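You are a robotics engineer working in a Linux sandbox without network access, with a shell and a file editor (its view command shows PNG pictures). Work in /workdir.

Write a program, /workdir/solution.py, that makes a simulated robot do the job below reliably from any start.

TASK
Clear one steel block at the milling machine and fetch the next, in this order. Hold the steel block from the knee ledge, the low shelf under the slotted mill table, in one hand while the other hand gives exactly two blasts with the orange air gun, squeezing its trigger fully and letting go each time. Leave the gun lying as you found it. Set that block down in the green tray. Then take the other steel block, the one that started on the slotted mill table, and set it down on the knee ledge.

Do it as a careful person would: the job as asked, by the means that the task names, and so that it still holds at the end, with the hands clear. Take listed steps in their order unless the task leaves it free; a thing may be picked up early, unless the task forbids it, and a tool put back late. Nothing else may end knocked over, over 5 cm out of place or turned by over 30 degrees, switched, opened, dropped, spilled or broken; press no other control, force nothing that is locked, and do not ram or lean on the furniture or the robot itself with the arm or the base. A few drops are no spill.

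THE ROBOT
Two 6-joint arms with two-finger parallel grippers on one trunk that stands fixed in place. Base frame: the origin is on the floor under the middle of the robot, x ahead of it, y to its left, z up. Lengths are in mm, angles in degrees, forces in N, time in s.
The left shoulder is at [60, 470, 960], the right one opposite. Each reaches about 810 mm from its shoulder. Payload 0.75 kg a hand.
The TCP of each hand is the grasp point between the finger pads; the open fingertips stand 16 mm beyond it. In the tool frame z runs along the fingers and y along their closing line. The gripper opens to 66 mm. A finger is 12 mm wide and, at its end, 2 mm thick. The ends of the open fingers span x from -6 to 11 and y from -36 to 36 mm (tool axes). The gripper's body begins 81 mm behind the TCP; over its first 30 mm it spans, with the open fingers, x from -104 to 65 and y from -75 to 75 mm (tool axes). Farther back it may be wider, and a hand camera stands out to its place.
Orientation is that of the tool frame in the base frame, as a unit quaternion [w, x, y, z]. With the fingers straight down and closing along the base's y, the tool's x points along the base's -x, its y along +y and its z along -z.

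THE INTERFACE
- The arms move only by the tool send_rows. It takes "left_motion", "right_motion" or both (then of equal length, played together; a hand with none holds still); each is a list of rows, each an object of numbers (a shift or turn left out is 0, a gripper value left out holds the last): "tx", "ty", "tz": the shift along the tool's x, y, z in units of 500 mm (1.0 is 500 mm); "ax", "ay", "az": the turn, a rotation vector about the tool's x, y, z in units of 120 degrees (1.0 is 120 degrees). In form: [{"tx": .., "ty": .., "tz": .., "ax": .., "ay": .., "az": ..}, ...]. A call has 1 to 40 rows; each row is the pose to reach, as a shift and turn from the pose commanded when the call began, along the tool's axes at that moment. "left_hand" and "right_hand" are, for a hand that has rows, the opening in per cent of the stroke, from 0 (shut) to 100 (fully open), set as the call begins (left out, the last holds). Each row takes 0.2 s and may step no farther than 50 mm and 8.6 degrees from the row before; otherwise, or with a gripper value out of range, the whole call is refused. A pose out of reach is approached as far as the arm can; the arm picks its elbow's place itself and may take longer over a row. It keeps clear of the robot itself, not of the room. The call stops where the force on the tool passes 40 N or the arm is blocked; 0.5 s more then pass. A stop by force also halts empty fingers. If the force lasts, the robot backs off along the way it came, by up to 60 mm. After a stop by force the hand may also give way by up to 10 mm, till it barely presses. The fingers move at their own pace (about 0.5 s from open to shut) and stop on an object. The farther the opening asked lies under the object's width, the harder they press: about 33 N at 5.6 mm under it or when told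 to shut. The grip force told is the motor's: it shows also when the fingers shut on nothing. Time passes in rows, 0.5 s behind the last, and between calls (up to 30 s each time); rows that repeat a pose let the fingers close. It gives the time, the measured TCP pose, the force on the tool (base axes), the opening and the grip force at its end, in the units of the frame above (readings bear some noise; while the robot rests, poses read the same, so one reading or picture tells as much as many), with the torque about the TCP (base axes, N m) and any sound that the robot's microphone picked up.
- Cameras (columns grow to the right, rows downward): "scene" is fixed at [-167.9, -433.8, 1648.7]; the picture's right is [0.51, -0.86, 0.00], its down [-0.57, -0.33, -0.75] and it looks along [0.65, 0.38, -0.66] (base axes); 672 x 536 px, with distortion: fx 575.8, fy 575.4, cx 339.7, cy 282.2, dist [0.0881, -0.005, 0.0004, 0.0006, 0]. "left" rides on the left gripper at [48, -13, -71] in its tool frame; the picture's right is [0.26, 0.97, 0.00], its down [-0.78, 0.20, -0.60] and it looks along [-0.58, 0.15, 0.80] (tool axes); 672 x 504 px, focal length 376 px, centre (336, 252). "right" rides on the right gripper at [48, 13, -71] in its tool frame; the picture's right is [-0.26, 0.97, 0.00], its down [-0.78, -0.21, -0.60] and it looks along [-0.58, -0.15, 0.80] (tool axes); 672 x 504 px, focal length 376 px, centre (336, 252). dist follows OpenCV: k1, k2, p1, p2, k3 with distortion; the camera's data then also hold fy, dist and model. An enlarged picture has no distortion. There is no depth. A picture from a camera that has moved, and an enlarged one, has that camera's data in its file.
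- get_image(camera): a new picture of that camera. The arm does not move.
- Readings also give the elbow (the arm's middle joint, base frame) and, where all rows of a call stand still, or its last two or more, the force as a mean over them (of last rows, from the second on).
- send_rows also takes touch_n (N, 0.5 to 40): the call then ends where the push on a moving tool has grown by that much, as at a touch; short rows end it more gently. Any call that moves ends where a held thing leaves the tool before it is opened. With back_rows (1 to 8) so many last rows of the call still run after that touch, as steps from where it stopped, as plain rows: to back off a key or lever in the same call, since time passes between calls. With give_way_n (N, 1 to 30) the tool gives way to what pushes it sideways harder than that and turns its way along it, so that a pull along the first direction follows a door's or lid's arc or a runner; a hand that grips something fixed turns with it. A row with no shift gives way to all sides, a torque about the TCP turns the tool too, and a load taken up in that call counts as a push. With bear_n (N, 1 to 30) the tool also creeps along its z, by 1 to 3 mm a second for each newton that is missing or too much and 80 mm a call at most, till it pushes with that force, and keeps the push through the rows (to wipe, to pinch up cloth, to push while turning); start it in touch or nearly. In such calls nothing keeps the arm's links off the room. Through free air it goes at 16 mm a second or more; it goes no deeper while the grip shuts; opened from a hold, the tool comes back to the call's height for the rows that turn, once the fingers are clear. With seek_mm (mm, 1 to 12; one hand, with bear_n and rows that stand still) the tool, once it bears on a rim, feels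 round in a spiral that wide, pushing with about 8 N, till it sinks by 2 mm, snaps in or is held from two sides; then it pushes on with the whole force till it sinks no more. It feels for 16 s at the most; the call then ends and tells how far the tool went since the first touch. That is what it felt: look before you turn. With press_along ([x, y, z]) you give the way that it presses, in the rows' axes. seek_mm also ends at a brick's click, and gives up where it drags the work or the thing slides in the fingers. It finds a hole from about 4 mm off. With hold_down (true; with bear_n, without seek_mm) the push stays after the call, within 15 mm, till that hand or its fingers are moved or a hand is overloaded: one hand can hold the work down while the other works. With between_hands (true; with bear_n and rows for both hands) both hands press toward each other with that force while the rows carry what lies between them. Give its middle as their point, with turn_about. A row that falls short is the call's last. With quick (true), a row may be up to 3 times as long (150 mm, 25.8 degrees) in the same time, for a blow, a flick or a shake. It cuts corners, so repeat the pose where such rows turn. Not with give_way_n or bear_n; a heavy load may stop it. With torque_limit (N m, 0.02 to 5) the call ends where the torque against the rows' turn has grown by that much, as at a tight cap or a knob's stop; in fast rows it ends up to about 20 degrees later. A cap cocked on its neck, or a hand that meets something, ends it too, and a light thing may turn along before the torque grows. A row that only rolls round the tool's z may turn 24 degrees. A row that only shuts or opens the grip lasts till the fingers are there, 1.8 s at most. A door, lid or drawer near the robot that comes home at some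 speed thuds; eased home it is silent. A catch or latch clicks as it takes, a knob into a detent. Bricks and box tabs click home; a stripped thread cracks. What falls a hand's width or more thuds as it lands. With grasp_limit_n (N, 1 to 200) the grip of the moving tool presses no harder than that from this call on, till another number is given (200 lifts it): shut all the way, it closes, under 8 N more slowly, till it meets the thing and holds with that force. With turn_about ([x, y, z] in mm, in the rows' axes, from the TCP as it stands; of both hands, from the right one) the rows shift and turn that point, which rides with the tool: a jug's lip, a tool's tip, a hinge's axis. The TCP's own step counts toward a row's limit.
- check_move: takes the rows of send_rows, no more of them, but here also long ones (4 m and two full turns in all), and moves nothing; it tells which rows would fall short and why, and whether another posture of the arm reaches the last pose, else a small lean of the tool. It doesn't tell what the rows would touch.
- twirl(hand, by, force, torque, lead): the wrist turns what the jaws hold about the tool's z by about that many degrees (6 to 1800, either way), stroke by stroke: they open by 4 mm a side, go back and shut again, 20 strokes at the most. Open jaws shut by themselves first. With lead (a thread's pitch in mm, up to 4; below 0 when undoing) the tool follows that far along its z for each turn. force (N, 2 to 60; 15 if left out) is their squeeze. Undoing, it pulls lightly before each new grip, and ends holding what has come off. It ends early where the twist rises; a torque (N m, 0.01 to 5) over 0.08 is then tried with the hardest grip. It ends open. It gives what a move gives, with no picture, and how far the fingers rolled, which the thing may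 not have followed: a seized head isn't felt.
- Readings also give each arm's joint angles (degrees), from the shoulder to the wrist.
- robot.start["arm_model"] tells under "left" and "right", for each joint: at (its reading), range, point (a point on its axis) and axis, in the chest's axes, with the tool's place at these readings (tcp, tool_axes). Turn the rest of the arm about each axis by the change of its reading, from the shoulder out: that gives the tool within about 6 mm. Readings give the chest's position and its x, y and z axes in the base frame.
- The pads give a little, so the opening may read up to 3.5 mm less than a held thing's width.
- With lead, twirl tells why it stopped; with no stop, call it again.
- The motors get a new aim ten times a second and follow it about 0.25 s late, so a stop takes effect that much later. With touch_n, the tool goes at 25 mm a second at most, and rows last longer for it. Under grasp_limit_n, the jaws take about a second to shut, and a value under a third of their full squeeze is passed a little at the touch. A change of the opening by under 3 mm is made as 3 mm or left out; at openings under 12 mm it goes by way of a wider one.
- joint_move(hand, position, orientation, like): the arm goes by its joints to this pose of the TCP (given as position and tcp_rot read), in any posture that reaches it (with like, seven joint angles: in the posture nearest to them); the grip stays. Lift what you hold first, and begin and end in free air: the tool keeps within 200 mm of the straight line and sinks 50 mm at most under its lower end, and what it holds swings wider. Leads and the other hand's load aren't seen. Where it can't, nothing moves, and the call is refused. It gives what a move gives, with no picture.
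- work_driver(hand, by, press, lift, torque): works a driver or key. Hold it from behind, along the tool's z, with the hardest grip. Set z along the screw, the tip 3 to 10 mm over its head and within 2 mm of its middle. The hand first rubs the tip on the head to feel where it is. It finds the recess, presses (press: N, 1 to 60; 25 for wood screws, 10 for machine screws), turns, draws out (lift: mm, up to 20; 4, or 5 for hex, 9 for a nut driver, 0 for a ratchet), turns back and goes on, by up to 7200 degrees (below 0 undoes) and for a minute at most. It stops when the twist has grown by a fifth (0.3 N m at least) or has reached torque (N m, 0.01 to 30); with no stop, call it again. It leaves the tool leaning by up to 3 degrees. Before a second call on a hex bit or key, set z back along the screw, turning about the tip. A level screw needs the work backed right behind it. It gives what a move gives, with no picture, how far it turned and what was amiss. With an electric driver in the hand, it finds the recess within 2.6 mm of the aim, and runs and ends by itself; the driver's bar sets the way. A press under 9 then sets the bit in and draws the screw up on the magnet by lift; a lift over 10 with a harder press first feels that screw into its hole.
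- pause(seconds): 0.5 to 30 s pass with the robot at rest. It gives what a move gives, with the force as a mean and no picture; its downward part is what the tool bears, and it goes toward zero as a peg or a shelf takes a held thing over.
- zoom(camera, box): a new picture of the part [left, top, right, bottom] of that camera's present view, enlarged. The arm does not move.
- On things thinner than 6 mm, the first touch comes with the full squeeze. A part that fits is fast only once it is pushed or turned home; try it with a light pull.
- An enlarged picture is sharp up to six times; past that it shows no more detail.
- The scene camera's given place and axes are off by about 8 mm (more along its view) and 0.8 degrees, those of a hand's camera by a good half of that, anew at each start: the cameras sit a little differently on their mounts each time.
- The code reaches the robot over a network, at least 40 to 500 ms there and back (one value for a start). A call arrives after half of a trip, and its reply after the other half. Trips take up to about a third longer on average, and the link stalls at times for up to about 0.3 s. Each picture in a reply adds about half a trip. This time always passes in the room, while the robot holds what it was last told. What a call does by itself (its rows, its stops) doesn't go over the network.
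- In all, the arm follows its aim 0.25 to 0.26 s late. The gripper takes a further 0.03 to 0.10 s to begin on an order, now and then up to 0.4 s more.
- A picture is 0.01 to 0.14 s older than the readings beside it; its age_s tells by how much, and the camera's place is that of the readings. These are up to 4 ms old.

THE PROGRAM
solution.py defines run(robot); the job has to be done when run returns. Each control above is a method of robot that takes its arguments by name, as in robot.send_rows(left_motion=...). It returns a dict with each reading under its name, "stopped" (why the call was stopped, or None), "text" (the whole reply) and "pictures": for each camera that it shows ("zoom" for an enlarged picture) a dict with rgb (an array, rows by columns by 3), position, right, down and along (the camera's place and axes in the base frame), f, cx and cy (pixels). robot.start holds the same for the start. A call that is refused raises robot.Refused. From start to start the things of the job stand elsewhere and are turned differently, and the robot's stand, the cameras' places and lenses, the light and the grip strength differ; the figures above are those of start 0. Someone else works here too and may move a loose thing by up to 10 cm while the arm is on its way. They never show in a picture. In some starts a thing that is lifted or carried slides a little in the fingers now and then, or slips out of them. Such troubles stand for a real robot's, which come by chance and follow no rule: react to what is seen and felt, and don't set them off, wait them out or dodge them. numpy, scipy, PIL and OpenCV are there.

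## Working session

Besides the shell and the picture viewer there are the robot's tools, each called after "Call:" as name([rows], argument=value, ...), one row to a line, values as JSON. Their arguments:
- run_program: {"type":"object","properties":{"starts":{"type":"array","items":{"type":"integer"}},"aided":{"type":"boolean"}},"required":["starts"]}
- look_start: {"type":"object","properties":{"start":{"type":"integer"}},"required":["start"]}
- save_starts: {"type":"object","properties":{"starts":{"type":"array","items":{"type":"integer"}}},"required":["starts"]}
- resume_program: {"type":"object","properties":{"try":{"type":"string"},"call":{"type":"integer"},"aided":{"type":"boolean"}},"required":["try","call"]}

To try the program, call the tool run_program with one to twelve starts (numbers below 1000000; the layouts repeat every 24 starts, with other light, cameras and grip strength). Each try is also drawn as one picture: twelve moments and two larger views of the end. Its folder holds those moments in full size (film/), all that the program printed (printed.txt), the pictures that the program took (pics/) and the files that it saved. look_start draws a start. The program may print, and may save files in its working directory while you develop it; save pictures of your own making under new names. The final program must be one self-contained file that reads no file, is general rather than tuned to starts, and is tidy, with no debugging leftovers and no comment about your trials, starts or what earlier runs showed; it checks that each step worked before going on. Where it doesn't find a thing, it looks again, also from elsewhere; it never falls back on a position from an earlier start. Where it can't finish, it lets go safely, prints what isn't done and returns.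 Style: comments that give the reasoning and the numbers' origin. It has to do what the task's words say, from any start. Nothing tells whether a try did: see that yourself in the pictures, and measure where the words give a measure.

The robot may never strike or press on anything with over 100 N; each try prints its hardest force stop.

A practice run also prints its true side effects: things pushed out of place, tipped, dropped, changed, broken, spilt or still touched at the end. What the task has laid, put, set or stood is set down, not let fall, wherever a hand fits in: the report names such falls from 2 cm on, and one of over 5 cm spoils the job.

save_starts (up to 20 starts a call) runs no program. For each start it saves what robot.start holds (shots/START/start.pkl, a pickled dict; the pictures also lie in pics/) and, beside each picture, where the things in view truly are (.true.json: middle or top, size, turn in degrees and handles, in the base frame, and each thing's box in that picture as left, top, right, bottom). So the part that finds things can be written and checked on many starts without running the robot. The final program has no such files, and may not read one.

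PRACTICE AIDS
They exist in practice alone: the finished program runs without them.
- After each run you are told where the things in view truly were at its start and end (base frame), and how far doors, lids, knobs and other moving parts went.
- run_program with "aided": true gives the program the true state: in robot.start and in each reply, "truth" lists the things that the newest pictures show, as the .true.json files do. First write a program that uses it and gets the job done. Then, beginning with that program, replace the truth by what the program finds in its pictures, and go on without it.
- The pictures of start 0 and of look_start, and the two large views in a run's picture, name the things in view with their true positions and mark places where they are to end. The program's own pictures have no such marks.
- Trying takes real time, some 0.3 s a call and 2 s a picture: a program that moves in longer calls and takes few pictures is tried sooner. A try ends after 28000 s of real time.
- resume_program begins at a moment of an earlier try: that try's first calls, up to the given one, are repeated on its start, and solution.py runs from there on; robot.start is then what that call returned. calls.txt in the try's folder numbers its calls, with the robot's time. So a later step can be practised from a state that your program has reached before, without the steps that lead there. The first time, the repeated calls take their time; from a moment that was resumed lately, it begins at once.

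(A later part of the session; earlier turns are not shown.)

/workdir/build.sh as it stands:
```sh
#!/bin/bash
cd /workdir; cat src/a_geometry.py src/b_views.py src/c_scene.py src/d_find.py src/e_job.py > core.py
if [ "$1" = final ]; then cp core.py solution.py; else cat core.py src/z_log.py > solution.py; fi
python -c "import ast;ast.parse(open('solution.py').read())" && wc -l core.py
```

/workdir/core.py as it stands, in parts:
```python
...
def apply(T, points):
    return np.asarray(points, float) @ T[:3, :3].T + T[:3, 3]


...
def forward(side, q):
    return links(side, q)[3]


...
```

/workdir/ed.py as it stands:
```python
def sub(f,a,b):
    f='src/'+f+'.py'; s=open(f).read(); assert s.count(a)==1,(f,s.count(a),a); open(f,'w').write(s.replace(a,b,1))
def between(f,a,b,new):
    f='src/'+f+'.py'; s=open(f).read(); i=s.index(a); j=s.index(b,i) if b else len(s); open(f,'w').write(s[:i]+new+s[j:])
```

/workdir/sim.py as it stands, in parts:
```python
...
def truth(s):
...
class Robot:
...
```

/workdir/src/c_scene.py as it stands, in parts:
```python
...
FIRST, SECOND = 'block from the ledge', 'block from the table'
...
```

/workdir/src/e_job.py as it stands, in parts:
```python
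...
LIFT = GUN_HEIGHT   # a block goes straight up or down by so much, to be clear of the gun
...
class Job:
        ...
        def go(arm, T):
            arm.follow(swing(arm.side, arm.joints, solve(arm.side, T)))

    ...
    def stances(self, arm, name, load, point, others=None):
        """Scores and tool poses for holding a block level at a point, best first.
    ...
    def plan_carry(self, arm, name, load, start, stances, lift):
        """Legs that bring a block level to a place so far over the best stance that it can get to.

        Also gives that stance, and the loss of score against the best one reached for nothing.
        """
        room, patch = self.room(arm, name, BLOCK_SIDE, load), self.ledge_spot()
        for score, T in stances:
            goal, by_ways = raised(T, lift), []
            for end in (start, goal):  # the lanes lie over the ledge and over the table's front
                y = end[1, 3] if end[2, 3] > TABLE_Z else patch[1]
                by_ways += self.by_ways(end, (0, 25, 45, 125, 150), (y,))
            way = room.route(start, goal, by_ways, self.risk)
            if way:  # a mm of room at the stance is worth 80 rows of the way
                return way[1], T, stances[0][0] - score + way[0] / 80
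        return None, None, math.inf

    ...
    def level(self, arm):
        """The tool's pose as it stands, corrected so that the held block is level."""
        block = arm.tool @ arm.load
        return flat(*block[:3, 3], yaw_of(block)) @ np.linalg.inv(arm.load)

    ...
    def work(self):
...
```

```bash
cd /workdir && tail -n 29 /tmp/bash_jobs.1000/6042d3d2a9f1/stdout | cut -c1-150; export OMP_NUM_THREADS=1; ./build.sh final; cat > t12.py <<'E'
exec(open('sim.py').read().split("if __name__")[0])
def path(s):
    W=truth(s); Mi=np.linalg.inv(W['M']); out=[]
    old=Job.plan_carry
    class S2(Sim):
        def carry(j,arm,point,others=None):
            name,_=j.held[arm.side]
            legs,T,_=j.plan_carry(arm,name,arm.load,j.level(arm),j.stances(arm,name,arm.load,point,others),0 if others else LIFT)
            if name==SECOND: out.append([apply(Mi,(forward(arm.side,l[-1])@arm.load)[:3,3]).round().astype(int).tolist() for l in legs])
            arm.go(legs); return T
    r=Robot(); r.W=W; r.rows=r.looks=0; r.least=(99,); r.check=False; r.set={}; r.grasps={}; j=r.job=S2(r); o=io.StringIO(); t=time.time()
    with contextlib.redirect_stdout(o): j.work()
    return f"{s} {o.getvalue().strip()[-20:]} {time.time()-t:.0f} M{W['M'][:2,3].round()} {out}"
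from multiprocessing import Pool
for l in Pool(2).imap(path,[int(a) for a in sys.argv[1:]]): print(l,flush=True)
E
python t12.py 0 1 4 7 12 16
```

```text
1318 core.py
0 ok 474 10 cpu 94 least (13.7, 'r blow_off box1 14 [19, -75, -97] arm 32 q3 76 q5 82 at [386, -164, 781]') q3 60 bad [2, 6] 0(0)l14/33F 0(-15)r-2/45F
1 ok 498 10 cpu 67 least (4.1, 'r take box14 4 [19, -75, -97] arm 625 q3 86 q5 40 at [599, -316, 1009]') q3 62 bad [3, 2] 0(0)l-13/39F 0(0)r5/39F set 
2 ok 501 10 cpu 82 least (13.7, 'r blow_off box1 14 [19, -75, -97] arm 42 q3 76 q5 82 at [386, -164, 781]') q3 60 bad [5, 5] 0(0)l-31/51F 0(-15)r0/45F
3 ok 478 10 cpu 91 least (13.2, 'r withdraw box20 13 [-4, 31, 16] arm 388 q3 81 q5 33 at [388, 11, 761]') q3 60 bad [2, 6] 0(0)l14/39F 0(0)r8/33F set 
4 ok 489 10 cpu 86 least (13.7, 'r blow_off box1 14 [19, -75, -97] arm 42 q3 76 q5 82 at [386, -164, 781]') q3 60 bad [6, 5] 0(0)l-5/51F 0(0)r3/45F se
5 ok 490 11 cpu 74 least (13.7, 'r blow_off box1 14 [19, -75, -97] arm 27 q3 76 q5 82 at [386, -164, 781]') q3 60 bad [2, 15] 0(0)l-16/45F 0(0)r2/39F 
6 ok 472 10 cpu 77 least (12.0, 'l take box-1 12 [-111, 21, -117] arm 495 q3 114 q5 26 at [346, 84, 797]') q3 60 bad [2, 6] 0(0)l-21/39F 0(0)r9/45F se
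7 ok 427 10 cpu 87 least (6.1, 'r set_down box1 6 [19, 75, -97] arm 458 q3 103 q5 15 at [386, -38, 794]') q3 63 bad [3, 2] 0(-15)l1/39Fs 0(0)r35/39F s
8 ok 428 10 cpu 65 least (12.9, 'r set_down box22 99 [19, 21, -21] arm 289 q3 59 q5 59 at [445, 12, 1015]') q3 59 bad [2, 6] 0(0)l-2/39F 0(0)r-43/39F 
9 ok 476 10 cpu 82 least (13.7, 'r blow_off box1 14 [19, -75, -97] arm 27 q3 76 q5 82 at [386, -164, 781]') q3 60 bad [2, 6] 0(0)l-3/45F 0(0)r-31/45F 
10 ok 500 12 cpu 76 least (13.7, 'r blow_off box1 14 [19, -75, -97] arm 42 q3 76 q5 82 at [386, -164, 781]') q3 60 bad [5, 8] 0(0)l-25/51F 0(0)r-30/45
11 ok 478 10 cpu 93 least (13.7, 'r blow_off box1 14 [19, -75, -97] arm 32 q3 76 q5 82 at [386, -164, 781]') q3 60 bad [2, 6] 0(0)l14/33F 0(-15)r-8/45
12 ok 465 10 cpu 83 least (13.7, 'r blow_off box1 14 [19, -75, -97] arm 38 q3 76 q5 82 at [386, -164, 781]') q3 60 bad [2, 9] 0(0)l-1/39F 0(0)r-38/45F
13 ok 484 12 cpu 85 least (13.7, 'r blow_off box1 14 [19, -75, -97] arm 38 q3 76 q5 82 at [386, -164, 781]') q3 60 bad [2, 8] 0(0)l5/39F 0(0)r-46/45F 
14 ok 452 11 cpu 64 least (13.7, 'r blow_off box1 14 [19, -75, -97] arm 27 q3 79 q5 77 at [436, -214, 781]') q3 62 bad [2, 11] 0(0)l4/45F 0(0)r-76/39F
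15 ok 475 10 cpu 101 least (13.7, 'r blow_off box1 14 [19, -75, -97] arm 38 q3 76 q5 82 at [386, -164, 781]') q3 60 bad [2, 6] 0(0)l26/39F 0(0)r-37/45
16 ok 473 10 cpu 75 least (10.0, 'r set_down box22 103 [19, 21, -21] arm 243 q3 57 q5 60 at [392, 62, 1015]') q3 57 bad [2, 5] 0(0)l10/39F 0(0)r-15/45
17 ok 480 10 cpu 64 least (13.2, 'r withdraw box20 13 [-4, 31, 16] arm 344 q3 64 q5 41 at [388, 61, 761]') q3 62 bad [2, 20] 0(0)l-23/51F 0(-15)r4/33F
18 ok 480 10 cpu 90 least (10.0, 'r set_down box22 103 [19, 21, -21] arm 243 q3 57 q5 60 at [392, 62, 1015]') q3 57 bad [2, 5] 0(0)l17/39F 0(15)r-4/45
19 ok 475 10 cpu 81 least (13.7, 'r blow_off box1 14 [19, -75, -97] arm 38 q3 76 q5 82 at [386, -164, 781]') q3 60 bad [2, 6] 0(0)l6/39F 0(0)r-9/45F s
20 ok 477 10 cpu 75 least (12.7, 'r set_down box14 13 [65, -25, -64] arm 476 q3 88 q5 42 at [537, -179, 1008]') q3 60 bad [2, 5] 0(0)l14/39F 0(-15)r-5
21 ok 465 10 cpu 84 least (13.7, 'r blow_off box1 14 [19, -75, -97] arm 32 q3 76 q5 82 at [386, -164, 781]') q3 60 bad [2, 6] 0(0)l14/33F 0(0)r-18/45F
22 ok 467 10 cpu 84 least (10.0, 'r set_down box22 103 [19, 21, -21] arm 243 q3 57 q5 60 at [392, 62, 1015]') q3 57 bad [2, 5] 0(0)l11/39F 0(0)r-45/45
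23 ok 510 11 cpu 76 least (11.9, 'r take box13 12 [-14, 41, -21] arm 685 q3 105 q5 31 at [558, -409, 966]') q3 60 bad [4, 15] 0(15)l-38/51Fs 0(0)r-9/3

real	16m24.117s
user	32m0.852s
sys	0m0.170s
1321 core.py
0 Done. 83 M[350. -74.] [[[241, -300, 1010], [42, 136, 984], [42, 136, 768]]]
1 Done. 59 M[ 350. -174.] [[[238, -139, 980], [150, -139, 1010], [125, 136, 1007], [42, 136, 984], [42, 136, 798], [42, 136, 768]]]
4 Done. 76 M[350. -74.] [[[207, -209, 1010], [42, 136, 984], [42, 136, 798], [42, 136, 768]]]
7 Done. 73 M[ 350. -174.] [[[150, -159, 1010], [125, 136, 1007], [42, 136, 984], [25, 136, 822], [42, 136, 768]]]
12 Done. 73 M[350. -74.] [[[150, -233, 980], [45, 136, 984], [42, 136, 798], [42, 136, 768]]]
16 Done. 67 M[350. -74.] [[[150, -210, 980], [45, 136, 984], [42, 136, 798], [42, 136, 768]]]
```

```bash
cd /workdir && export OMP_NUM_THREADS=1 && python - <<'E'
from ed import *
sub('e_job',"(0, 25, 45, 125, 150)","(0, 25, 45, 130, 150)")
E
./build.sh final; python t12.py 0 1 4 7 12 16 5 13
```

```text
1321 core.py
0 Done. 81 M[350. -74.] [[[241, -300, 1010], [42, 136, 984], [42, 136, 768]]]
1 Done. 57 M[ 350. -174.] [[[238, -139, 980], [130, -139, 1010], [130, 136, 1007], [42, 136, 984], [42, 136, 798], [42, 136, 768]]]
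4 Done. 79 M[350. -74.] [[[207, -209, 1010], [42, 136, 984], [42, 136, 798], [42, 136, 768]]]
7 Done. 87 M[ 350. -174.] [[[130, -159, 1010], [130, 136, 1007], [42, 136, 984], [25, 136, 822], [42, 136, 768]]]
12 Done. 99 M[350. -74.] [[[150, -233, 980], [45, 136, 984], [42, 136, 798], [42, 136, 768]]]
16 Done. 94 M[350. -74.] [[[150, -210, 980], [45, 136, 984], [42, 136, 798], [42, 136, 768]]]
5 Done. 93 M[350. -74.] [[[0, 136, 984], [42, 136, 822], [42, 136, 768]]]
13 Done. 112 M[350. -74.] [[[42, 136, 984], [42, 136, 798], [42, 136, 768]]]
```

```bash
cd /workdir && ./build.sh final && cmp core.py solution.py && awk 'length>100' solution.py | wc -l && (python -m pyflakes solution.py 2>/dev/null || echo "no pyflakes") ; grep -n -i -E "open\(|pickle|truth|trial|earlier|layout|debug" solution.py; rm -rf my/src_v6; cp -r src my/src_v6; cp solution.py my/solution_v6.py
```

```text
1321 core.py
0
no pyflakes
```

Call:
run_program(starts=[400,401,402,403,404,405,406,407,408,409,410,411], aided=false)

```text
start 400: the program ran to its end; ended at 352 s after 126 calls; force stops 0; side effects: none; picture: runs/026_start400/film.png
truly, at the start (base frame, mm): half-chamfered steel block middle [422.0, 76.0, 746.0], turned 10.0 degrees; orange air gun trigger middle [417.0, -134.0, 738.0], turned to -0.0 degrees (shut 0.0, open 14.0); green tray top [560.0, 205.0, 942.0], turned -91.0 degrees; raw steel block middle [661.0, -284.0, 958.0], turned 75.0 degrees; mill knee ledge top [400.0, -75.0, 728.0], turned -90.0 degrees; saddle lock lever middle [463.0, -272.0, 805.0], turned to 0.0 degrees (shut 0.0, open 70.0); spindle middle [625.0, -70.0, 1168.0], turned to 0.0 degrees (shut 0.0, open 360.0); mill table middle [599.0, -46.0, 911.0], slid to 0.0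 (shut -60.0, open 60.0); table lock lever middle [470.0, 65.0, 815.0], turned to 0.0 degrees (shut 0.0, open 70.0); air blow gun middle [402.0, -101.0, 739.0], turned -94.0 degrees; green tray middle [560.0, 205.0, 954.0], turned -90.0 degrees; flat file middle [631.0, -476.0, 947.0], turned -94.0 degrees; quill middle [625.0, -70.0, 1292.0], slid to -0.0 (shut 0.0, open 60.0); saddle middle [615.0, -75.0, 806.0], slid to 0.0 (shut -20.0, open 40.0); cross feed handwheel middle [306.0, -73.0, 645.0], turned to 0.0 degrees (shut 0.0, open 360.0)
truly, at the end (base frame, mm): half-chamfered steel block middle [570.0, 207.0, 962.0], turned 0.0 degrees; orange air gun trigger middle [415.0, -139.0, 738.0], turned to -0.0 degrees (shut 0.0, open 14.0); green tray top [560.0, 205.0, 942.0], turned -91.0 degrees; raw steel block middle [407.0, 65.0, 746.0], turned 120.0 degrees; flat file middle [631.0, -476.0, 947.0], turned -94.0 degrees; green tray middle [560.0, 205.0, 954.0], turned -90.0 degrees; saddle lock lever middle [463.0, -272.0, 805.0], turned to 0.0 degrees (shut 0.0, open 70.0); right table handwheel middle [578.0, -586.0, 858.0], turned to 0.0 degrees (shut 0.0, open 360.0)
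truly, parts that move: orange air gun trigger turns from 0 (shut) to 14 (open) degrees: -0 at the start, -0 to 14 on the way, -0 at the end; saddle lock lever turns from 0 (shut) to 70 (open) degrees: 0 at the start, 0 to 0 on the way, 0 at the end; spindle turns from 0 (shut) to 360 (open) degrees: 0 at the start, 0 to 0 on the way, 0 at the end; mill table slides from -60 (shut) to 60 (open) mm: 0 at the start, 0 to 0 on the way, 0 at the end; table lock lever turns from 0 (shut) to 70 (open) degrees: 0 at the start, 0 to 0 on the way, 0 at the end; quill slides from 0 (shut) to 60 (open) mm: -0 at the start, -0 to -0 on the way, -0 at the end; saddle slides from -20 (shut) to 40 (open) mm: 0 at the start, 0 to 0 on the way, 0 at the end; cross feed handwheel turns from 0 (shut) to 360 (open) degrees: 0 at the start, 0 to 0 on the way, 0 at the end
Done.

start 401: the program ran to its end; ended at 365 s after 127 calls; force stops 0; side effects: none; picture: runs/026_start401/film.png
truly, at the start (base frame, mm): half-chamfered steel block middle [406.0, 69.0, 746.0], turned -23.0 degrees; orange air gun trigger middle [417.0, -134.0, 738.0], turned to -0.0 degrees (shut 0.0, open 14.0); green tray top [560.0, 206.0, 942.0], turned -91.0 degrees; raw steel block middle [561.0, -256.0, 958.0], turned -161.0 degrees; mill knee ledge top [400.0, -75.0, 728.0], turned -90.0 degrees; spindle middle [625.0, -70.0, 1168.0], turned to 0.0 degrees (shut 0.0, open 360.0); green tray middle [560.0, 206.0, 954.0], turned -90.0 degrees; table lock lever middle [470.0, 65.0, 815.0], turned to 0.0 degrees (shut 0.0, open 70.0); saddle lock lever middle [463.0, -272.0, 805.0], turned to 0.0 degrees (shut 0.0, open 70.0); quill middle [625.0, -70.0, 1292.0], slid to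 -0.0 (shut 0.0, open 60.0); mill table middle [599.0, -46.0, 911.0], slid to 0.0 (shut -60.0, open 60.0); air blow gun middle [402.0, -101.0, 739.0], turned -94.0 degrees; flat file middle [631.0, -476.0, 947.0], turned -94.0 degrees
truly, at the end (base frame, mm): half-chamfered steel block middle [562.0, 203.0, 962.0], turned -1.0 degrees; orange air gun trigger middle [414.0, -139.0, 738.0], turned to -0.0 degrees (shut 0.0, open 14.0); green tray top [560.0, 206.0, 942.0], turned -91.0 degrees; raw steel block middle [392.0, 62.0, 746.0], turned -159.0 degrees; mill knee ledge top [400.0, -75.0, 728.0], turned -90.0 degrees; flat file middle [631.0, -476.0, 947.0], turned -94.0 degrees; left table handwheel middle [558.0, 486.0, 873.0], turned to 0.0 degrees (shut 0.0, open 360.0); green tray middle [560.0, 206.0, 954.0], turned -90.0 degrees; saddle lock lever middle [463.0, -272.0, 805.0], turned to 0.0 degrees (shut 0.0, open 70.0); right table handwheel middle [578.0, -586.0, 858.0], turned to 0.0 degrees (shut 0.0, open 360.0)
truly, parts that move: orange air gun trigger turns from 0 (shut) to 14 (open) degrees: -0 at the start, -0 to 14 on the way, -0 at the end; spindle turns from 0 (shut) to 360 (open) degrees: 0 at the start, 0 to 0 on the way, 0 at the end; table lock lever turns from 0 (shut) to 70 (open) degrees: 0 at the start, 0 to 0 on the way, 0 at the end; saddle lock lever turns from 0 (shut) to 70 (open) degrees: 0 at the start, 0 to 0 on the way, 0 at the end; quill slides from 0 (shut) to 60 (open) mm: -0 at the start, -0 to -0 on the way, -0 at the end; mill table slides from -60 (shut) to 60 (open) mm: 0 at the start, 0 to 0 on the way, 0 at the end; left table handwheel turns from 0 (shut) to 360 (open) degrees: 0 at the start, 0 to 0 on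 the way, 0 at the end; right table handwheel turns from 0 (shut) to 360 (open) degrees: 0 at the start, 0 to 0 on the way, 0 at the end
Done.

start 402: the program ran to its end; ended at 357 s after 129 calls; force stops 0; side effects: none; picture: runs/026_start402/film.png
truly, at the start (base frame, mm): half-chamfered steel block middle [400.0, 71.0, 746.0], turned -73.0 degrees; orange air gun trigger middle [417.0, -134.0, 738.0], turned to -0.0 degrees (shut 0.0, open 14.0); green tray top [560.0, 206.0, 942.0], turned -91.0 degrees; raw steel block middle [693.0, -324.0, 958.0], turned -19.0 degrees; mill knee ledge top [400.0, -75.0, 728.0], turned -90.0 degrees; mains switch middle [458.0, -125.0, 1422.0], turned to 90.0 degrees (shut 0.0, open 90.0); green tray middle [560.0, 206.0, 954.0], turned -90.0 degrees; spindle middle [625.0, -70.0, 1168.0], turned to 0.0 degrees (shut 0.0, open 360.0); quill lock lever middle [593.0, -198.0, 1332.0], turned to 0.0 degrees (shut 0.0, open 80.0); table lock lever middle [470.0, 65.0, 815.0], turned to 0.0 degrees (shut 0.0, open 70.0); saddle lock lever middle [463.0, -272.0, 805.0], turned to 0.0 degrees (shut 0.0, open 70.0); speed dial middle [458.0, -125.0, 1475.0], turned to 0.0 degrees (shut -50.0, open 50.0); quill middle [625.0, -70.0, 1292.0], slid to -0.0 (shut 0.0, open 60.0); air blow gun middle [402.0, -101.0, 739.0], turned -94.0 degrees; mill table middle [599.0, -46.0, 911.0], slid to 0.0 (shut -60.0, open 60.0); flat file middle [631.0, -476.0, 947.0], turned -94.0 degrees
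truly, at the end (base frame, mm): half-chamfered steel block middle [567.0, 206.0, 962.0], turned -90.0 degrees; orange air gun trigger middle [417.0, -138.0, 738.0], turned to -0.0 degrees (shut 0.0, open 14.0); green tray top [560.0, 206.0, 942.0], turned -91.0 degrees; raw steel block middle [394.0, 62.0, 746.0], turned 30.0 degrees; mill knee ledge top [400.0, -75.0, 728.0], turned -90.0 degrees; flat file middle [631.0, -476.0, 947.0], turned -94.0 degrees; left table handwheel middle [558.0, 486.0, 873.0], turned to 0.0 degrees (shut 0.0, open 360.0); green tray middle [560.0, 206.0, 954.0], turned -90.0 degrees; saddle lock lever middle [463.0, -272.0, 805.0], turned to 0.0 degrees (shut 0.0, open 70.0); right table handwheel middle [578.0, -586.0, 858.0], turned to 0.0 degrees (shut 0.0, open 360.0); quill lock lever middle [593.0, -198.0, 1332.0], turned to 0.0 degrees (shut 0.0, open 80.0)
truly, parts that move: orange air gun trigger turns from 0 (shut) to 14 (open) degrees: -0 at the start, -0 to 14 on the way, -0 at the end; mains switch turns from 0 (shut) to 90 (open) degrees: 90 at the start, 90 to 90 on the way, 90 at the end; spindle turns from 0 (shut) to 360 (open) degrees: 0 at the start, 0 to 0 on the way, 0 at the end; quill lock lever turns from 0 (shut) to 80 (open) degrees: 0 at the start, 0 to 0 on the way, 0 at the end; table lock lever turns from 0 (shut) to 70 (open) degrees: 0 at the start, 0 to 0 on the way, 0 at the end; saddle lock lever turns from 0 (shut) to 70 (open) degrees: 0 at the start, 0 to 0 on the way, 0 at the end; speed dial turns from -50 (shut) to 50 (open) degrees: 0 at the start, 0 to 0 on the way, 0 at the end; quill slides from 0 (shut) to 60 (open) mm: -0 at the start, -0 to -0 on the way, -0 at the end
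Done.

start 403: the program ran to its end; ended at 566 s after 182 calls; force stops 0; side effects: block knee tipped; picture: runs/026_start403/film.png
truly, at the start (base frame, mm): half-chamfered steel block middle [419.0, 64.0, 747.0], turned 6.0 degrees; orange air gun trigger middle [417.0, -134.0, 738.0], turned to -0.0 degrees (shut 0.0, open 14.0); green tray top [560.0, 205.0, 942.0], turned -91.0 degrees; raw steel block middle [633.0, -377.0, 958.0], turned -99.0 degrees; mill knee ledge top [400.0, -75.0, 728.0], turned -90.0 degrees; green tray middle [560.0, 205.0, 954.0], turned -90.0 degrees; table lock lever middle [470.0, 65.0, 815.0], turned to 0.0 degrees (shut 0.0, open 70.0); spindle middle [625.0, -70.0, 1168.0], turned to 0.0 degrees (shut 0.0, open 360.0); saddle lock lever middle [463.0, -272.0, 805.0], turned to 0.0 degrees (shut 0.0, open 70.0); mill table middle [599.0, -46.0, 911.0], slid to 0.0 (shut -60.0, open 60.0); quill middle [625.0, -70.0, 1292.0], slid to -0.0 (shut 0.0, open 60.0); air blow gun middle [402.0, -101.0, 739.0], turned -94.0 degrees; flat file middle [631.0, -476.0, 947.0], turned -94.0 degrees
truly, at the end (base frame, mm): half-chamfered steel block middle [554.0, 206.0, 965.0], turned -21.0 degrees; orange air gun trigger middle [425.0, -163.0, 738.0], turned to -0.0 degrees (shut 0.0, open 14.0); green tray top [560.0, 205.0, 942.0], turned -91.0 degrees; raw steel block middle [389.0, 67.0, 746.0], turned -59.0 degrees; mill knee ledge top [400.0, -75.0, 728.0], turned -90.0 degrees; flat file middle [631.0, -476.0, 947.0], turned -94.0 degrees; left table handwheel middle [558.0, 485.0, 873.0], turned to 0.0 degrees (shut 0.0, open 360.0); green tray middle [560.0, 205.0, 954.0], turned -90.0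 degrees; right table handwheel middle [578.0, -586.0, 858.0], turned to 0.0 degrees (shut 0.0, open 360.0); saddle lock lever middle [463.0, -272.0, 805.0], turned to 0.0 degrees (shut 0.0, open 70.0)
truly, parts that move: orange air gun trigger turns from 0 (shut) to 14 (open) degrees: -0 at the start, -0 to 14 on the way, -0 at the end; table lock lever turns from 0 (shut) to 70 (open) degrees: 0 at the start, 0 to 0 on the way, 0 at the end; spindle turns from 0 (shut) to 360 (open) degrees: 0 at the start, 0 to 0 on the way, 0 at the end; saddle lock lever turns from 0 (shut) to 70 (open) degrees: 0 at the start, 0 to 0 on the way, 0 at the end; mill table slides from -60 (shut) to 60 (open) mm: 0 at the start, 0 to 0 on the way, 0 at the end; quill slides from 0 (shut) to 60 (open) mm: -0 at the start, -0 to -0 on the way, -0 at the end; left table handwheel turns from 0 (shut) to 360 (open) degrees: 0 at the start, 0 to 0 on the way, 0 at the end; right table handwheel turns from 0 (shut) to 360 (open) degrees: 0 at the start, 0 to 0 on the way, 0 at the end
the left arm stopped in row 5 (left hand): the held thing left the tool; the commanded pose is now the measured one
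the block from the ledge is not in the left hand
the block from the ledge is not seen
the block from the ledge is not seen
Done.

start 404: the program ran to its end; ended at 369 s after 124 calls; force stops 0; side effects: none; picture: runs/026_start404/film.png
truly, at the start (base frame, mm): half-chamfered steel block middle [418.0, 73.0, 746.0], turned 15.0 degrees; orange air gun trigger middle [417.0, -134.0, 738.0], turned to -0.0 degrees (shut 0.0, open 14.0); green tray top [560.0, 206.0, 942.0], turned -91.0 degrees; raw steel block middle [634.0, -339.0, 958.0], turned -170.0 degrees; mill knee ledge top [400.0, -75.0, 728.0], turned -90.0 degrees; spindle middle [625.0, -70.0, 1168.0], turned to 0.0 degrees (shut 0.0, open 360.0); quill lock lever middle [593.0, -198.0, 1332.0], turned to 0.0 degrees (shut 0.0, open 80.0); green tray middle [560.0, 206.0, 954.0], turned -90.0 degrees; table lock lever middle [470.0, 65.0, 815.0], turned to 0.0 degrees (shut 0.0, open 70.0); saddle lock lever middle [463.0, -272.0, 805.0], turned to 0.0 degrees (shut 0.0, open 70.0); quill middle [625.0, -70.0, 1292.0], slid to -0.0 (shut 0.0, open 60.0); mill table middle [599.0, -46.0, 911.0], slid to 0.0 (shut -60.0, open 60.0); air blow gun middle [402.0, -101.0, 739.0], turned -94.0 degrees; flat file middle [631.0, -476.0, 947.0], turned -94.0 degrees
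truly, at the end (base frame, mm): half-chamfered steel block middle [565.0, 203.0, 962.0], turned -1.0 degrees; orange air gun trigger middle [416.0, -137.0, 738.0], turned to -0.0 degrees (shut 0.0, open 14.0); green tray top [560.0, 206.0, 942.0], turned -91.0 degrees; raw steel block middle [396.0, 67.0, 746.0], turned -169.0 degrees; flat file middle [631.0, -476.0, 947.0], turned -94.0 degrees; green tray middle [560.0, 206.0, 954.0], turned -90.0 degrees; saddle lock lever middle [463.0, -272.0, 805.0], turned to 0.0 degrees (shut 0.0, open 70.0); right table handwheel middle [578.0, -586.0, 858.0], turned to 0.0 degrees (shut 0.0, open 360.0); quill lock lever middle [593.0, -198.0, 1332.0], turned to 0.0 degrees (shut 0.0, open 80.0)
truly, parts that move: orange air gun trigger turns from 0 (shut) to 14 (open) degrees: -0 at the start, -0 to 14 on the way, -0 at the end; spindle turns from 0 (shut) to 360 (open) degrees: 0 at the start, 0 to 0 on the way, 0 at the end; quill lock lever turns from 0 (shut) to 80 (open) degrees: 0 at the start, 0 to 0 on the way, 0 at the end; table lock lever turns from 0 (shut) to 70 (open) degrees: 0 at the start, 0 to 0 on the way, 0 at the end; saddle lock lever turns from 0 (shut) to 70 (open) degrees: 0 at the start, 0 to 0 on the way, 0 at the end; quill slides from 0 (shut) to 60 (open) mm: -0 at the start, -0 to -0 on the way, -0 at the end; mill table slides from -60 (shut) to 60 (open) mm: 0 at the start, 0 to 0 on the way, 0 at the end; left table handwheel turns from 0 (shut) to 360 (open) degrees: 0 at the start, 0 to 0 on the way, 0 at the end
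Done.

start 405: the program ran to its end; ended at 438 s after 141 calls; force stops 0; side effects: none; picture: runs/026_start405/film.png
truly, at the start (base frame, mm): half-chamfered steel block middle [392.0, 65.0, 746.0], turned -76.0 degrees; orange air gun trigger middle [417.0, -134.0, 738.0], turned to -0.0 degrees (shut 0.0, open 14.0); green tray top [560.0, 206.0, 942.0], turned -91.0 degrees; raw steel block middle [567.0, -236.0, 958.0], turned -18.0 degrees; mill knee ledge top [400.0, -75.0, 728.0], turned -90.0 degrees; mains switch middle [458.0, -125.0, 1422.0], turned to 90.0 degrees (shut 0.0, open 90.0); spindle middle [625.0, -70.0, 1168.0], turned to 0.0 degrees (shut 0.0, open 360.0); green tray middle [560.0, 206.0, 954.0], turned -90.0 degrees; quill lock lever middle [593.0, -198.0, 1332.0], turned to 0.0 degrees (shut 0.0, open 80.0); table lock lever middle [470.0, 65.0, 815.0], turned to 0.0 degrees (shut 0.0, open 70.0); saddle lock lever middle [463.0, -272.0, 805.0], turned to 0.0 degrees (shut 0.0, open 70.0); quill middle [625.0, -70.0, 1292.0], slid to -0.0 (shut 0.0, open 60.0); mill table middle [599.0, -46.0, 911.0], slid to 0.0 (shut -60.0, open 60.0); air blow gun middle [402.0, -101.0, 739.0], turned -94.0 degrees; flat file middle [631.0, -476.0, 947.0], turned -94.0 degrees
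truly, at the end (base frame, mm): half-chamfered steel block middle [562.0, 204.0, 962.0], turned -91.0 degrees; orange air gun trigger middle [416.0, -138.0, 738.0], turned to -0.0 degrees (shut 0.0, open 14.0); green tray top [560.0, 206.0, 942.0], turned -91.0 degrees; raw steel block middle [396.0, 66.0, 746.0], turned 30.0 degrees; mill knee ledge top [400.0, -75.0, 728.0], turned -90.0 degrees; flat file middle [631.0, -476.0, 947.0], turned -94.0 degrees; left table handwheel middle [558.0, 486.0, 873.0], turned to 0.0 degrees (shut 0.0, open 360.0); green tray middle [560.0, 206.0, 954.0], turned -90.0 degrees; saddle lock lever middle [463.0, -272.0, 805.0], turned to 0.0 degrees (shut 0.0, open 70.0); right table handwheel middle [578.0, -586.0, 858.0], turned to 0.0 degrees (shut 0.0, open 360.0); quill lock lever middle [593.0, -198.0, 1332.0], turned to 0.0 degrees (shut 0.0, open 80.0)
truly, parts that move: orange air gun trigger turns from 0 (shut) to 14 (open) degrees: -0 at the start, -0 to 14 on the way, -0 at the end; mains switch turns from 0 (shut) to 90 (open) degrees: 90 at the start, 90 to 90 on the way, 90 at the end; spindle turns from 0 (shut) to 360 (open) degrees: 0 at the start, 0 to 0 on the way, 0 at the end; quill lock lever turns from 0 (shut) to 80 (open) degrees: 0 at the start, 0 to 0 on the way, 0 at the end; table lock lever turns from 0 (shut) to 70 (open) degrees: 0 at the start, 0 to 0 on the way, 0 at the end; saddle lock lever turns from 0 (shut) to 70 (open) degrees: 0 at the start, 0 to 0 on the way, 0 at the end; quill slides from 0 (shut) to 60 (open) mm: -0 at the start, -0 to -0 on the way, -0 at the end; mill table slides from -60 (shut) to 60 (open) mm: 0 at the start, 0 to 0 on the way, 0 at the end
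the left arm stopped in row 5 (left hand): the held thing left the tool; the commanded pose is now the measured one
the block from the ledge is not in the left hand
Done.

start 406: the program ran to its end; ended at 330 s after 124 calls; force stops 0; side effects: none; picture: runs/026_start406/film.png
truly, at the start (base frame, mm): half-chamfered steel block middle [415.0, 73.0, 746.0], turned -79.0 degrees; orange air gun trigger middle [417.0, -134.0, 738.0], turned to -0.0 degrees (shut 0.0, open 14.0); green tray top [560.0, 205.0, 942.0], turned -91.0 degrees; raw steel block middle [568.0, -250.0, 958.0], turned -45.0 degrees; mill knee ledge top [400.0, -75.0, 728.0], turned -90.0 degrees; mains switch middle [458.0, -125.0, 1422.0], turned to 90.0 degrees (shut 0.0, open 90.0); spindle middle [625.0, -70.0, 1168.0], turned to 0.0 degrees (shut 0.0, open 360.0); quill lock lever middle [593.0, -198.0, 1332.0], turned to 0.0 degrees (shut 0.0, open 80.0); green tray middle [560.0, 205.0, 954.0], turned -90.0 degrees; table lock lever middle [470.0, 65.0, 815.0], turned to 0.0 degrees (shut 0.0, open 70.0); quill middle [625.0, -70.0, 1292.0], slid to -0.0 (shut 0.0, open 60.0); saddle lock lever middle [463.0, -272.0, 805.0], turned to 0.0 degrees (shut 0.0, open 70.0); speed dial middle [458.0, -125.0, 1475.0], turned to 0.0 degrees (shut -50.0, open 50.0); mill table middle [599.0, -46.0, 911.0], slid to 0.0 (shut -60.0, open 60.0); air blow gun middle [402.0, -101.0, 739.0], turned -94.0 degrees; flat file middle [631.0, -476.0, 947.0], turned -94.0 degrees
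truly, at the end (base frame, mm): half-chamfered steel block middle [562.0, 203.0, 962.0], turned -90.0 degrees; orange air gun trigger middle [416.0, -138.0, 738.0], turned to -0.0 degrees (shut 0.0, open 14.0); green tray top [560.0, 205.0, 942.0], turned -91.0 degrees; raw steel block middle [393.0, 66.0, 746.0], turned -20.0 degrees; flat file middle [631.0, -476.0, 947.0], turned -94.0 degrees; left table handwheel middle [558.0, 485.0, 873.0], turned to 0.0 degrees (shut 0.0, open 360.0); green tray middle [560.0, 205.0, 954.0], turned -90.0 degrees; saddle lock lever middle [463.0, -272.0, 805.0], turned to 0.0 degrees (shut 0.0, open 70.0); right table handwheel middle [578.0, -586.0, 858.0], turned to 0.0 degrees (shut 0.0, open 360.0); quill lock lever middle [593.0, -198.0, 1332.0], turned to 0.0 degrees (shut 0.0, open 80.0)
truly, parts that move: orange air gun trigger turns from 0 (shut) to 14 (open) degrees: -0 at the start, -0 to 14 on the way, -0 at the end; mains switch turns from 0 (shut) to 90 (open) degrees: 90 at the start, 90 to 90 on the way, 90 at the end; spindle turns from 0 (shut) to 360 (open) degrees: 0 at the start, 0 to 0 on the way, 0 at the end; quill lock lever turns from 0 (shut) to 80 (open) degrees: 0 at the start, 0 to 0 on the way, 0 at the end; table lock lever turns from 0 (shut) to 70 (open) degrees: 0 at the start, 0 to 0 on the way, 0 at the end; quill slides from 0 (shut) to 60 (open) mm: -0 at the start, -0 to -0 on the way, -0 at the end; saddle lock lever turns from 0 (shut) to 70 (open) degrees: 0 at the start, 0 to 0 on the way, 0 at the end; speed dial turns from -50 (shut) to 50 (open) degrees: 0 at the start, 0 to 0 on the way, 0 at the end
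Done.

start 407: the program ran to its end; ended at 349 s after 126 calls; force stops 0; side effects: none; picture: runs/026_start407/film.png
truly, at the start (base frame, mm): half-chamfered steel block middle [423.0, 73.0, 746.0], turned 36.0 degrees; orange air gun trigger middle [417.0, -134.0, 738.0], turned to -0.0 degrees (shut 0.0, open 14.0); green tray top [560.0, 205.0, 942.0], turned -91.0 degrees; raw steel block middle [558.0, -409.0, 958.0], turned -9.0 degrees; mill knee ledge top [400.0, -75.0, 728.0], turned -90.0 degrees; left table handwheel middle [558.0, 485.0, 873.0], turned to 0.0 degrees (shut 0.0, open 360.0); quill lock lever middle [593.0, -198.0, 1332.0], turned to 0.0 degrees (shut 0.0, open 80.0); saddle lock lever middle [463.0, -272.0, 805.0], turned to 0.0 degrees (shut 0.0, open 70.0); mains switch middle [458.0, -125.0, 1422.0], turned to 90.0 degrees (shut 0.0, open 90.0); green tray middle [560.0, 205.0, 954.0], turned -90.0 degrees; spindle middle [625.0, -70.0, 1168.0], turned to 0.0 degrees (shut 0.0, open 360.0); flat file middle [631.0, -476.0, 947.0], turned -94.0 degrees; quill middle [625.0, -70.0, 1292.0], slid to -0.0 (shut 0.0, open 60.0); speed dial middle [458.0, -125.0, 1475.0], turned to 0.0 degrees (shut -50.0, open 50.0); mill table middle [599.0, -46.0, 911.0], slid to 0.0 (shut -60.0, open 60.0); air blow gun middle [402.0, -101.0, 739.0], turned -94.0 degrees
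truly, at the end (base frame, mm): half-chamfered steel block middle [563.0, 206.0, 962.0], turned 89.0 degrees; orange air gun trigger middle [418.0, -138.0, 738.0], turned to -0.0 degrees (shut 0.0, open 14.0); green tray top [560.0, 205.0, 942.0], turned -91.0 degrees; raw steel block middle [399.0, 67.0, 746.0], turned 30.0 degrees; mill knee ledge top [400.0, -75.0, 728.0], turned -90.0 degrees; flat file middle [631.0, -476.0, 947.0], turned -94.0 degrees; left table handwheel middle [558.0, 485.0, 873.0], turned to 0.0 degrees (shut 0.0, open 360.0); green tray middle [560.0, 205.0, 954.0], turned -90.0 degrees; saddle lock lever middle [463.0, -272.0, 805.0], turned to 0.0 degrees (shut 0.0, open 70.0); right table handwheel middle [578.0, -586.0, 858.0], turned to 0.0 degrees (shut 0.0, open 360.0); quill lock lever middle [593.0, -198.0, 1332.0], turned to 0.0 degrees (shut 0.0, open 80.0)
truly, parts that move: orange air gun trigger turns from 0 (shut) to 14 (open) degrees: -0 at the start, -0 to 14 on the way, -0 at the end; left table handwheel turns from 0 (shut) to 360 (open) degrees: 0 at the start, 0 to 0 on the way, 0 at the end; quill lock lever turns from 0 (shut) to 80 (open) degrees: 0 at the start, 0 to 0 on the way, 0 at the end; saddle lock lever turns from 0 (shut) to 70 (open) degrees: 0 at the start, 0 to 0 on the way, 0 at the end; mains switch turns from 0 (shut) to 90 (open) degrees: 90 at the start, 90 to 90 on the way, 90 at the end; spindle turns from 0 (shut) to 360 (open) degrees: 0 at the start, 0 to 0 on the way, 0 at the end; quill slides from 0 (shut) to 60 (open) mm: -0 at the start, -0 to -0 on the way, -0 at the end; speed dial turns from -50 (shut) to 50 (open) degrees: 0 at the start, 0 to 0 on the way, 0 at the end
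Done.

start 408: the program ran to its end; ended at 377 s after 130 calls; force stops 0; side effects: none; picture: runs/026_start408/film.png
truly, at the start (base frame, mm): half-chamfered steel block middle [392.0, 65.0, 746.0], turned -76.0 degrees; orange air gun trigger middle [417.0, -134.0, 738.0], turned to -0.0 degrees (shut 0.0, open 14.0); green tray top [560.0, 206.0, 942.0], turned -91.0 degrees; raw steel block middle [636.0, -374.0, 958.0], turned -77.0 degrees; mill knee ledge top [400.0, -75.0, 728.0], turned -90.0 degrees; table lock lever middle [470.0, 65.0, 815.0], turned to 0.0 degrees (shut 0.0, open 70.0); green tray middle [560.0, 206.0, 954.0], turned -90.0 degrees; spindle middle [625.0, -70.0, 1168.0], turned to 0.0 degrees (shut 0.0, open 360.0); quill lock lever middle [593.0, -198.0, 1332.0], turned to 0.0 degrees (shut 0.0, open 80.0); saddle lock lever middle [463.0, -272.0, 805.0], turned to 0.0 degrees (shut 0.0, open 70.0); mill table middle [599.0, -46.0, 911.0], slid to 0.0 (shut -60.0, open 60.0); quill middle [625.0, -70.0, 1292.0], slid to -0.0 (shut 0.0, open 60.0); air blow gun middle [402.0, -101.0, 739.0], turned -94.0 degrees; flat file middle [631.0, -476.0, 947.0], turned -94.0 degrees
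truly, at the end (base frame, mm): half-chamfered steel block middle [568.0, 208.0, 962.0], turned -99.0 degrees; orange air gun trigger middle [417.0, -139.0, 738.0], turned to -0.0 degrees (shut 0.0, open 14.0); green tray top [560.0, 206.0, 942.0], turned -91.0 degrees; raw steel block middle [395.0, 67.0, 746.0], turned -59.0 degrees; flat file middle [631.0, -476.0, 947.0], turned -94.0 degrees; left table handwheel middle [558.0, 486.0, 873.0], turned to 0.0 degrees (shut 0.0, open 360.0); green tray middle [560.0, 206.0, 954.0], turned -90.0 degrees; saddle lock lever middle [463.0, -272.0, 805.0], turned to 0.0 degrees (shut 0.0, open 70.0); right table handwheel middle [578.0, -586.0, 858.0], turned to 0.0 degrees (shut 0.0, open 360.0); quill lock lever middle [593.0, -198.0, 1332.0], turned to 0.0 degrees (shut 0.0, open 80.0)
truly, parts that move: orange air gun trigger turns from 0 (shut) to 14 (open) degrees: -0 at the start, -0 to 14 on the way, -0 at the end; table lock lever turns from 0 (shut) to 70 (open) degrees: 0 at the start, 0 to 0 on the way, 0 at the end; spindle turns from 0 (shut) to 360 (open) degrees: 0 at the start, 0 to 0 on the way, 0 at the end; quill lock lever turns from 0 (shut) to 80 (open) degrees: 0 at the start, 0 to 0 on the way, 0 at the end; saddle lock lever turns from 0 (shut) to 70 (open) degrees: 0 at the start, 0 to 0 on the way, 0 at the end; mill table slides from -60 (shut) to 60 (open) mm: 0 at the start, 0 to 0 on the way, 0 at the end; quill slides from 0 (shut) to 60 (open) mm: -0 at the start, -0 to -0 on the way, -0 at the end; left table handwheel turns from 0 (shut) to 360 (open) degrees: 0 at the start, 0 to 0 on the way, 0 at the end
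Done.

start 409: the program ran to its end; ended at 317 s after 124 calls; force stops 0; side effects: none; picture: runs/026_start409/film.png
truly, at the start (base frame, mm): half-chamfered steel block middle [413.0, -29.0, 746.0], turned 77.0 degrees; orange air gun trigger middle [417.0, -234.0, 738.0], turned to -0.0 degrees (shut 0.0, open 14.0); green tray top [560.0, 105.0, 942.0], turned -91.0 degrees; raw steel block middle [633.0, -313.0, 958.0], turned -175.0 degrees; mill knee ledge top [400.0, -175.0, 728.0], turned -90.0 degrees; left table handwheel middle [558.0, 385.0, 873.0], turned to 0.0 degrees (shut 0.0, open 360.0); quill lock lever middle [593.0, -298.0, 1332.0], turned to 0.0 degrees (shut 0.0, open 80.0); mains switch middle [458.0, -225.0, 1422.0], turned to 90.0 degrees (shut 0.0, open 90.0); spindle middle [625.0, -170.0, 1168.0], turned to 0.0 degrees (shut 0.0, open 360.0); saddle lock lever middle [463.0, -372.0, 805.0], turned to 0.0 degrees (shut 0.0, open 70.0); flat file middle [631.0, -576.0, 947.0], turned -94.0 degrees; quill middle [625.0, -170.0, 1292.0], slid to -0.0 (shut 0.0, open 60.0); speed dial middle [458.0, -225.0, 1475.0], turned to 0.0 degrees (shut -50.0, open 50.0); mill table middle [599.0, -146.0, 911.0], slid to 0.0 (shut -60.0, open 60.0); air blow gun middle [402.0, -201.0, 739.0], turned -94.0 degrees; green tray middle [560.0, 105.0, 954.0], turned -90.0 degrees
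truly, at the end (base frame, mm): half-chamfered steel block middle [563.0, 105.0, 962.0], turned 70.0 degrees; orange air gun trigger middle [412.0, -237.0, 738.0], turned to -0.0 degrees (shut 0.0, open 14.0); green tray top [560.0, 105.0, 942.0], turned -91.0 degrees; raw steel block middle [401.0, -36.0, 746.0], turned 159.0 degrees; mill knee ledge top [400.0, -175.0, 728.0], turned -90.0 degrees; flat file middle [631.0, -576.0, 947.0], turned -94.0 degrees; left table handwheel middle [558.0, 385.0, 873.0], turned to 0.0 degrees (shut 0.0, open 360.0); saddle lock lever middle [463.0, -372.0, 805.0], turned to 0.0 degrees (shut 0.0, open 70.0); quill lock lever middle [593.0, -298.0, 1332.0], turned to 0.0 degrees (shut 0.0, open 80.0); mains switch middle [458.0, -225.0, 1422.0], turned to 90.0 degrees (shut 0.0, open 90.0); spindle middle [625.0, -170.0, 1168.0], turned to 0.0 degrees (shut 0.0, open 360.0); speed dial middle [458.0, -225.0, 1475.0], turned to 0.0 degrees (shut -50.0, open 50.0)
truly, parts that move: orange air gun trigger turns from 0 (shut) to 14 (open) degrees: -0 at the start, -0 to 14 on the way, -0 at the end; left table handwheel turns from 0 (shut) to 360 (open) degrees: 0 at the start, 0 to 0 on the way, 0 at the end; quill lock lever turns from 0 (shut) to 80 (open) degrees: 0 at the start, 0 to 0 on the way, 0 at the end; mains switch turns from 0 (shut) to 90 (open) degrees: 90 at the start, 90 to 90 on the way, 90 at the end; spindle turns from 0 (shut) to 360 (open) degrees: 0 at the start, 0 to 0 on the way, 0 at the end; saddle lock lever turns from 0 (shut) to 70 (open) degrees: 0 at the start, 0 to 0 on the way, 0 at the end; quill slides from 0 (shut) to 60 (open) mm: -0 at the start, -0 to -0 on the way, -0 at the end; speed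 dial turns from -50 (shut) to 50 (open) degrees: 0 at the start, 0 to 0 on the way, 0 at the end
Done.

start 410: the program ran to its end; ended at 441 s after 131 calls; force stops 0; side effects: none; picture: runs/026_start410/film.png
truly, at the start (base frame, mm): half-chamfered steel block middle [425.0, 69.0, 746.0], turned 59.0 degrees; orange air gun trigger middle [417.0, -134.0, 738.0], turned to -0.0 degrees (shut 0.0, open 14.0); green tray top [560.0, 205.0, 942.0], turned -91.0 degrees; raw steel block middle [685.0, -364.0, 958.0], turned 105.0 degrees; mill knee ledge top [400.0, -75.0, 728.0], turned -90.0 degrees; left table handwheel middle [558.0, 485.0, 873.0], turned to 0.0 degrees (shut 0.0, open 360.0); spindle middle [625.0, -70.0, 1168.0], turned to 0.0 degrees (shut 0.0, open 360.0); mains switch middle [458.0, -125.0, 1422.0], turned to 90.0 degrees (shut 0.0, open 90.0); green tray middle [560.0, 205.0, 954.0], turned -90.0 degrees; quill middle [625.0, -70.0, 1292.0], slid to -0.0 (shut 0.0, open 60.0); saddle lock lever middle [463.0, -272.0, 805.0], turned to 0.0 degrees (shut 0.0, open 70.0); speed dial middle [458.0, -125.0, 1475.0], turned to 0.0 degrees (shut -50.0, open 50.0); mill table middle [599.0, -46.0, 911.0], slid to 0.0 (shut -60.0, open 60.0); air blow gun middle [402.0, -101.0, 739.0], turned -94.0 degrees; table lock lever middle [470.0, 65.0, 815.0], turned to 0.0 degrees (shut 0.0, open 70.0); flat file middle [631.0, -476.0, 947.0], turned -94.0 degrees
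truly, at the end (base frame, mm): half-chamfered steel block middle [568.0, 209.0, 962.0], turned 91.0 degrees; orange air gun trigger middle [415.0, -139.0, 738.0], turned to -0.0 degrees (shut 0.0, open 14.0); green tray top [560.0, 205.0, 942.0], turned -91.0 degrees; raw steel block middle [396.0, 64.0, 746.0], turned 111.0 degrees; mill knee ledge top [400.0, -75.0, 728.0], turned -90.0 degrees; flat file middle [631.0, -476.0, 947.0], turned -94.0 degrees; left table handwheel middle [558.0, 485.0, 873.0], turned to 0.0 degrees (shut 0.0, open 360.0); green tray middle [560.0, 205.0, 954.0], turned -90.0 degrees; saddle lock lever middle [463.0, -272.0, 805.0], turned to 0.0 degrees (shut 0.0, open 70.0); right table handwheel middle [578.0, -586.0, 858.0], turned to 0.0 degrees (shut 0.0, open 360.0)
truly, parts that move: orange air gun trigger turns from 0 (shut) to 14 (open) degrees: -0 at the start, -0 to 14 on the way, -0 at the end; left table handwheel turns from 0 (shut) to 360 (open) degrees: 0 at the start, 0 to 0 on the way, 0 at the end; spindle turns from 0 (shut) to 360 (open) degrees: 0 at the start, 0 to 0 on the way, 0 at the end; mains switch turns from 0 (shut) to 90 (open) degrees: 90 at the start, 90 to 90 on the way, 90 at the end; quill slides from 0 (shut) to 60 (open) mm: -0 at the start, -0 to -0 on the way, -0 at the end; saddle lock lever turns from 0 (shut) to 70 (open) degrees: 0 at the start, 0 to 0 on the way, 0 at the end; speed dial turns from -50 (shut) to 50 (open) degrees: 0 at the start, 0 to 0 on the way, 0 at the end; mill table slides from -60 (shut) to 60 (open) mm: 0 at the start, 0 to 0 on the way, 0 at the end
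Done.

start 411: the program ran to its end; ended at 348 s after 129 calls; force stops 0; side effects: none; picture: runs/026_start411/film.png
truly, at the start (base frame, mm): half-chamfered steel block middle [392.0, 15.0, 746.0], turned -76.0 degrees; orange air gun trigger middle [417.0, -184.0, 738.0], turned to -0.0 degrees (shut 0.0, open 14.0); green tray top [560.0, 156.0, 942.0], turned -91.0 degrees; raw steel block middle [593.0, -322.0, 958.0], turned -82.0 degrees; mill knee ledge top [400.0, -125.0, 728.0], turned -90.0 degrees; table lock lever middle [470.0, 15.0, 815.0], turned to 0.0 degrees (shut 0.0, open 70.0); green tray middle [560.0, 156.0, 954.0], turned -90.0 degrees; spindle middle [625.0, -120.0, 1168.0], turned to 0.0 degrees (shut 0.0, open 360.0); saddle lock lever middle [463.0, -322.0, 805.0], turned to 0.0 degrees (shut 0.0, open 70.0); quill lock lever middle [593.0, -248.0, 1332.0], turned to 0.0 degrees (shut 0.0, open 80.0); mill table middle [599.0, -96.0, 911.0], slid to 0.0 (shut -60.0, open 60.0); air blow gun middle [402.0, -151.0, 739.0], turned -94.0 degrees; quill middle [625.0, -120.0, 1292.0], slid to -0.0 (shut 0.0, open 60.0); flat file middle [631.0, -526.0, 947.0], turned -94.0 degrees
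truly, at the end (base frame, mm): half-chamfered steel block middle [561.0, 165.0, 962.0], turned -100.0 degrees; orange air gun trigger middle [414.0, -188.0, 738.0], turned to -0.0 degrees (shut 0.0, open 14.0); green tray top [560.0, 156.0, 942.0], turned -91.0 degrees; mill knee ledge top [400.0, -125.0, 728.0], turned -90.0 degrees; flat file middle [631.0, -526.0, 947.0], turned -94.0 degrees; saddle lock lever middle [463.0, -322.0, 805.0], turned to 0.0 degrees (shut 0.0, open 70.0); quill lock lever middle [593.0, -248.0, 1332.0], turned to 0.0 degrees (shut 0.0, open 80.0); green tray middle [560.0, 156.0, 954.0], turned -90.0 degrees; right table handwheel middle [578.0, -636.0, 858.0], turned to 0.0 degrees (shut 0.0, open 360.0)
truly, parts that move: orange air gun trigger turns from 0 (shut) to 14 (open) degrees: -0 at the start, -0 to 14 on the way, -0 at the end; table lock lever turns from 0 (shut) to 70 (open) degrees: 0 at the start, 0 to 0 on the way, 0 at the end; spindle turns from 0 (shut) to 360 (open) degrees: 0 at the start, 0 to 0 on the way, 0 at the end; saddle lock lever turns from 0 (shut) to 70 (open) degrees: 0 at the start, 0 to 0 on the way, 0 at the end; quill lock lever turns from 0 (shut) to 80 (open) degrees: 0 at the start, 0 to 0 on the way, 0 at the end; mill table slides from -60 (shut) to 60 (open) mm: 0 at the start, 0 to 0 on the way, 0 at the end; quill slides from 0 (shut) to 60 (open) mm: -0 at the start, -0 to -0 on the way, -0 at the end; left table handwheel turns from 0 (shut) to 360 (open) degrees: 0 at the start, 0 to 0 on the way, 0 at the end
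Done.
```

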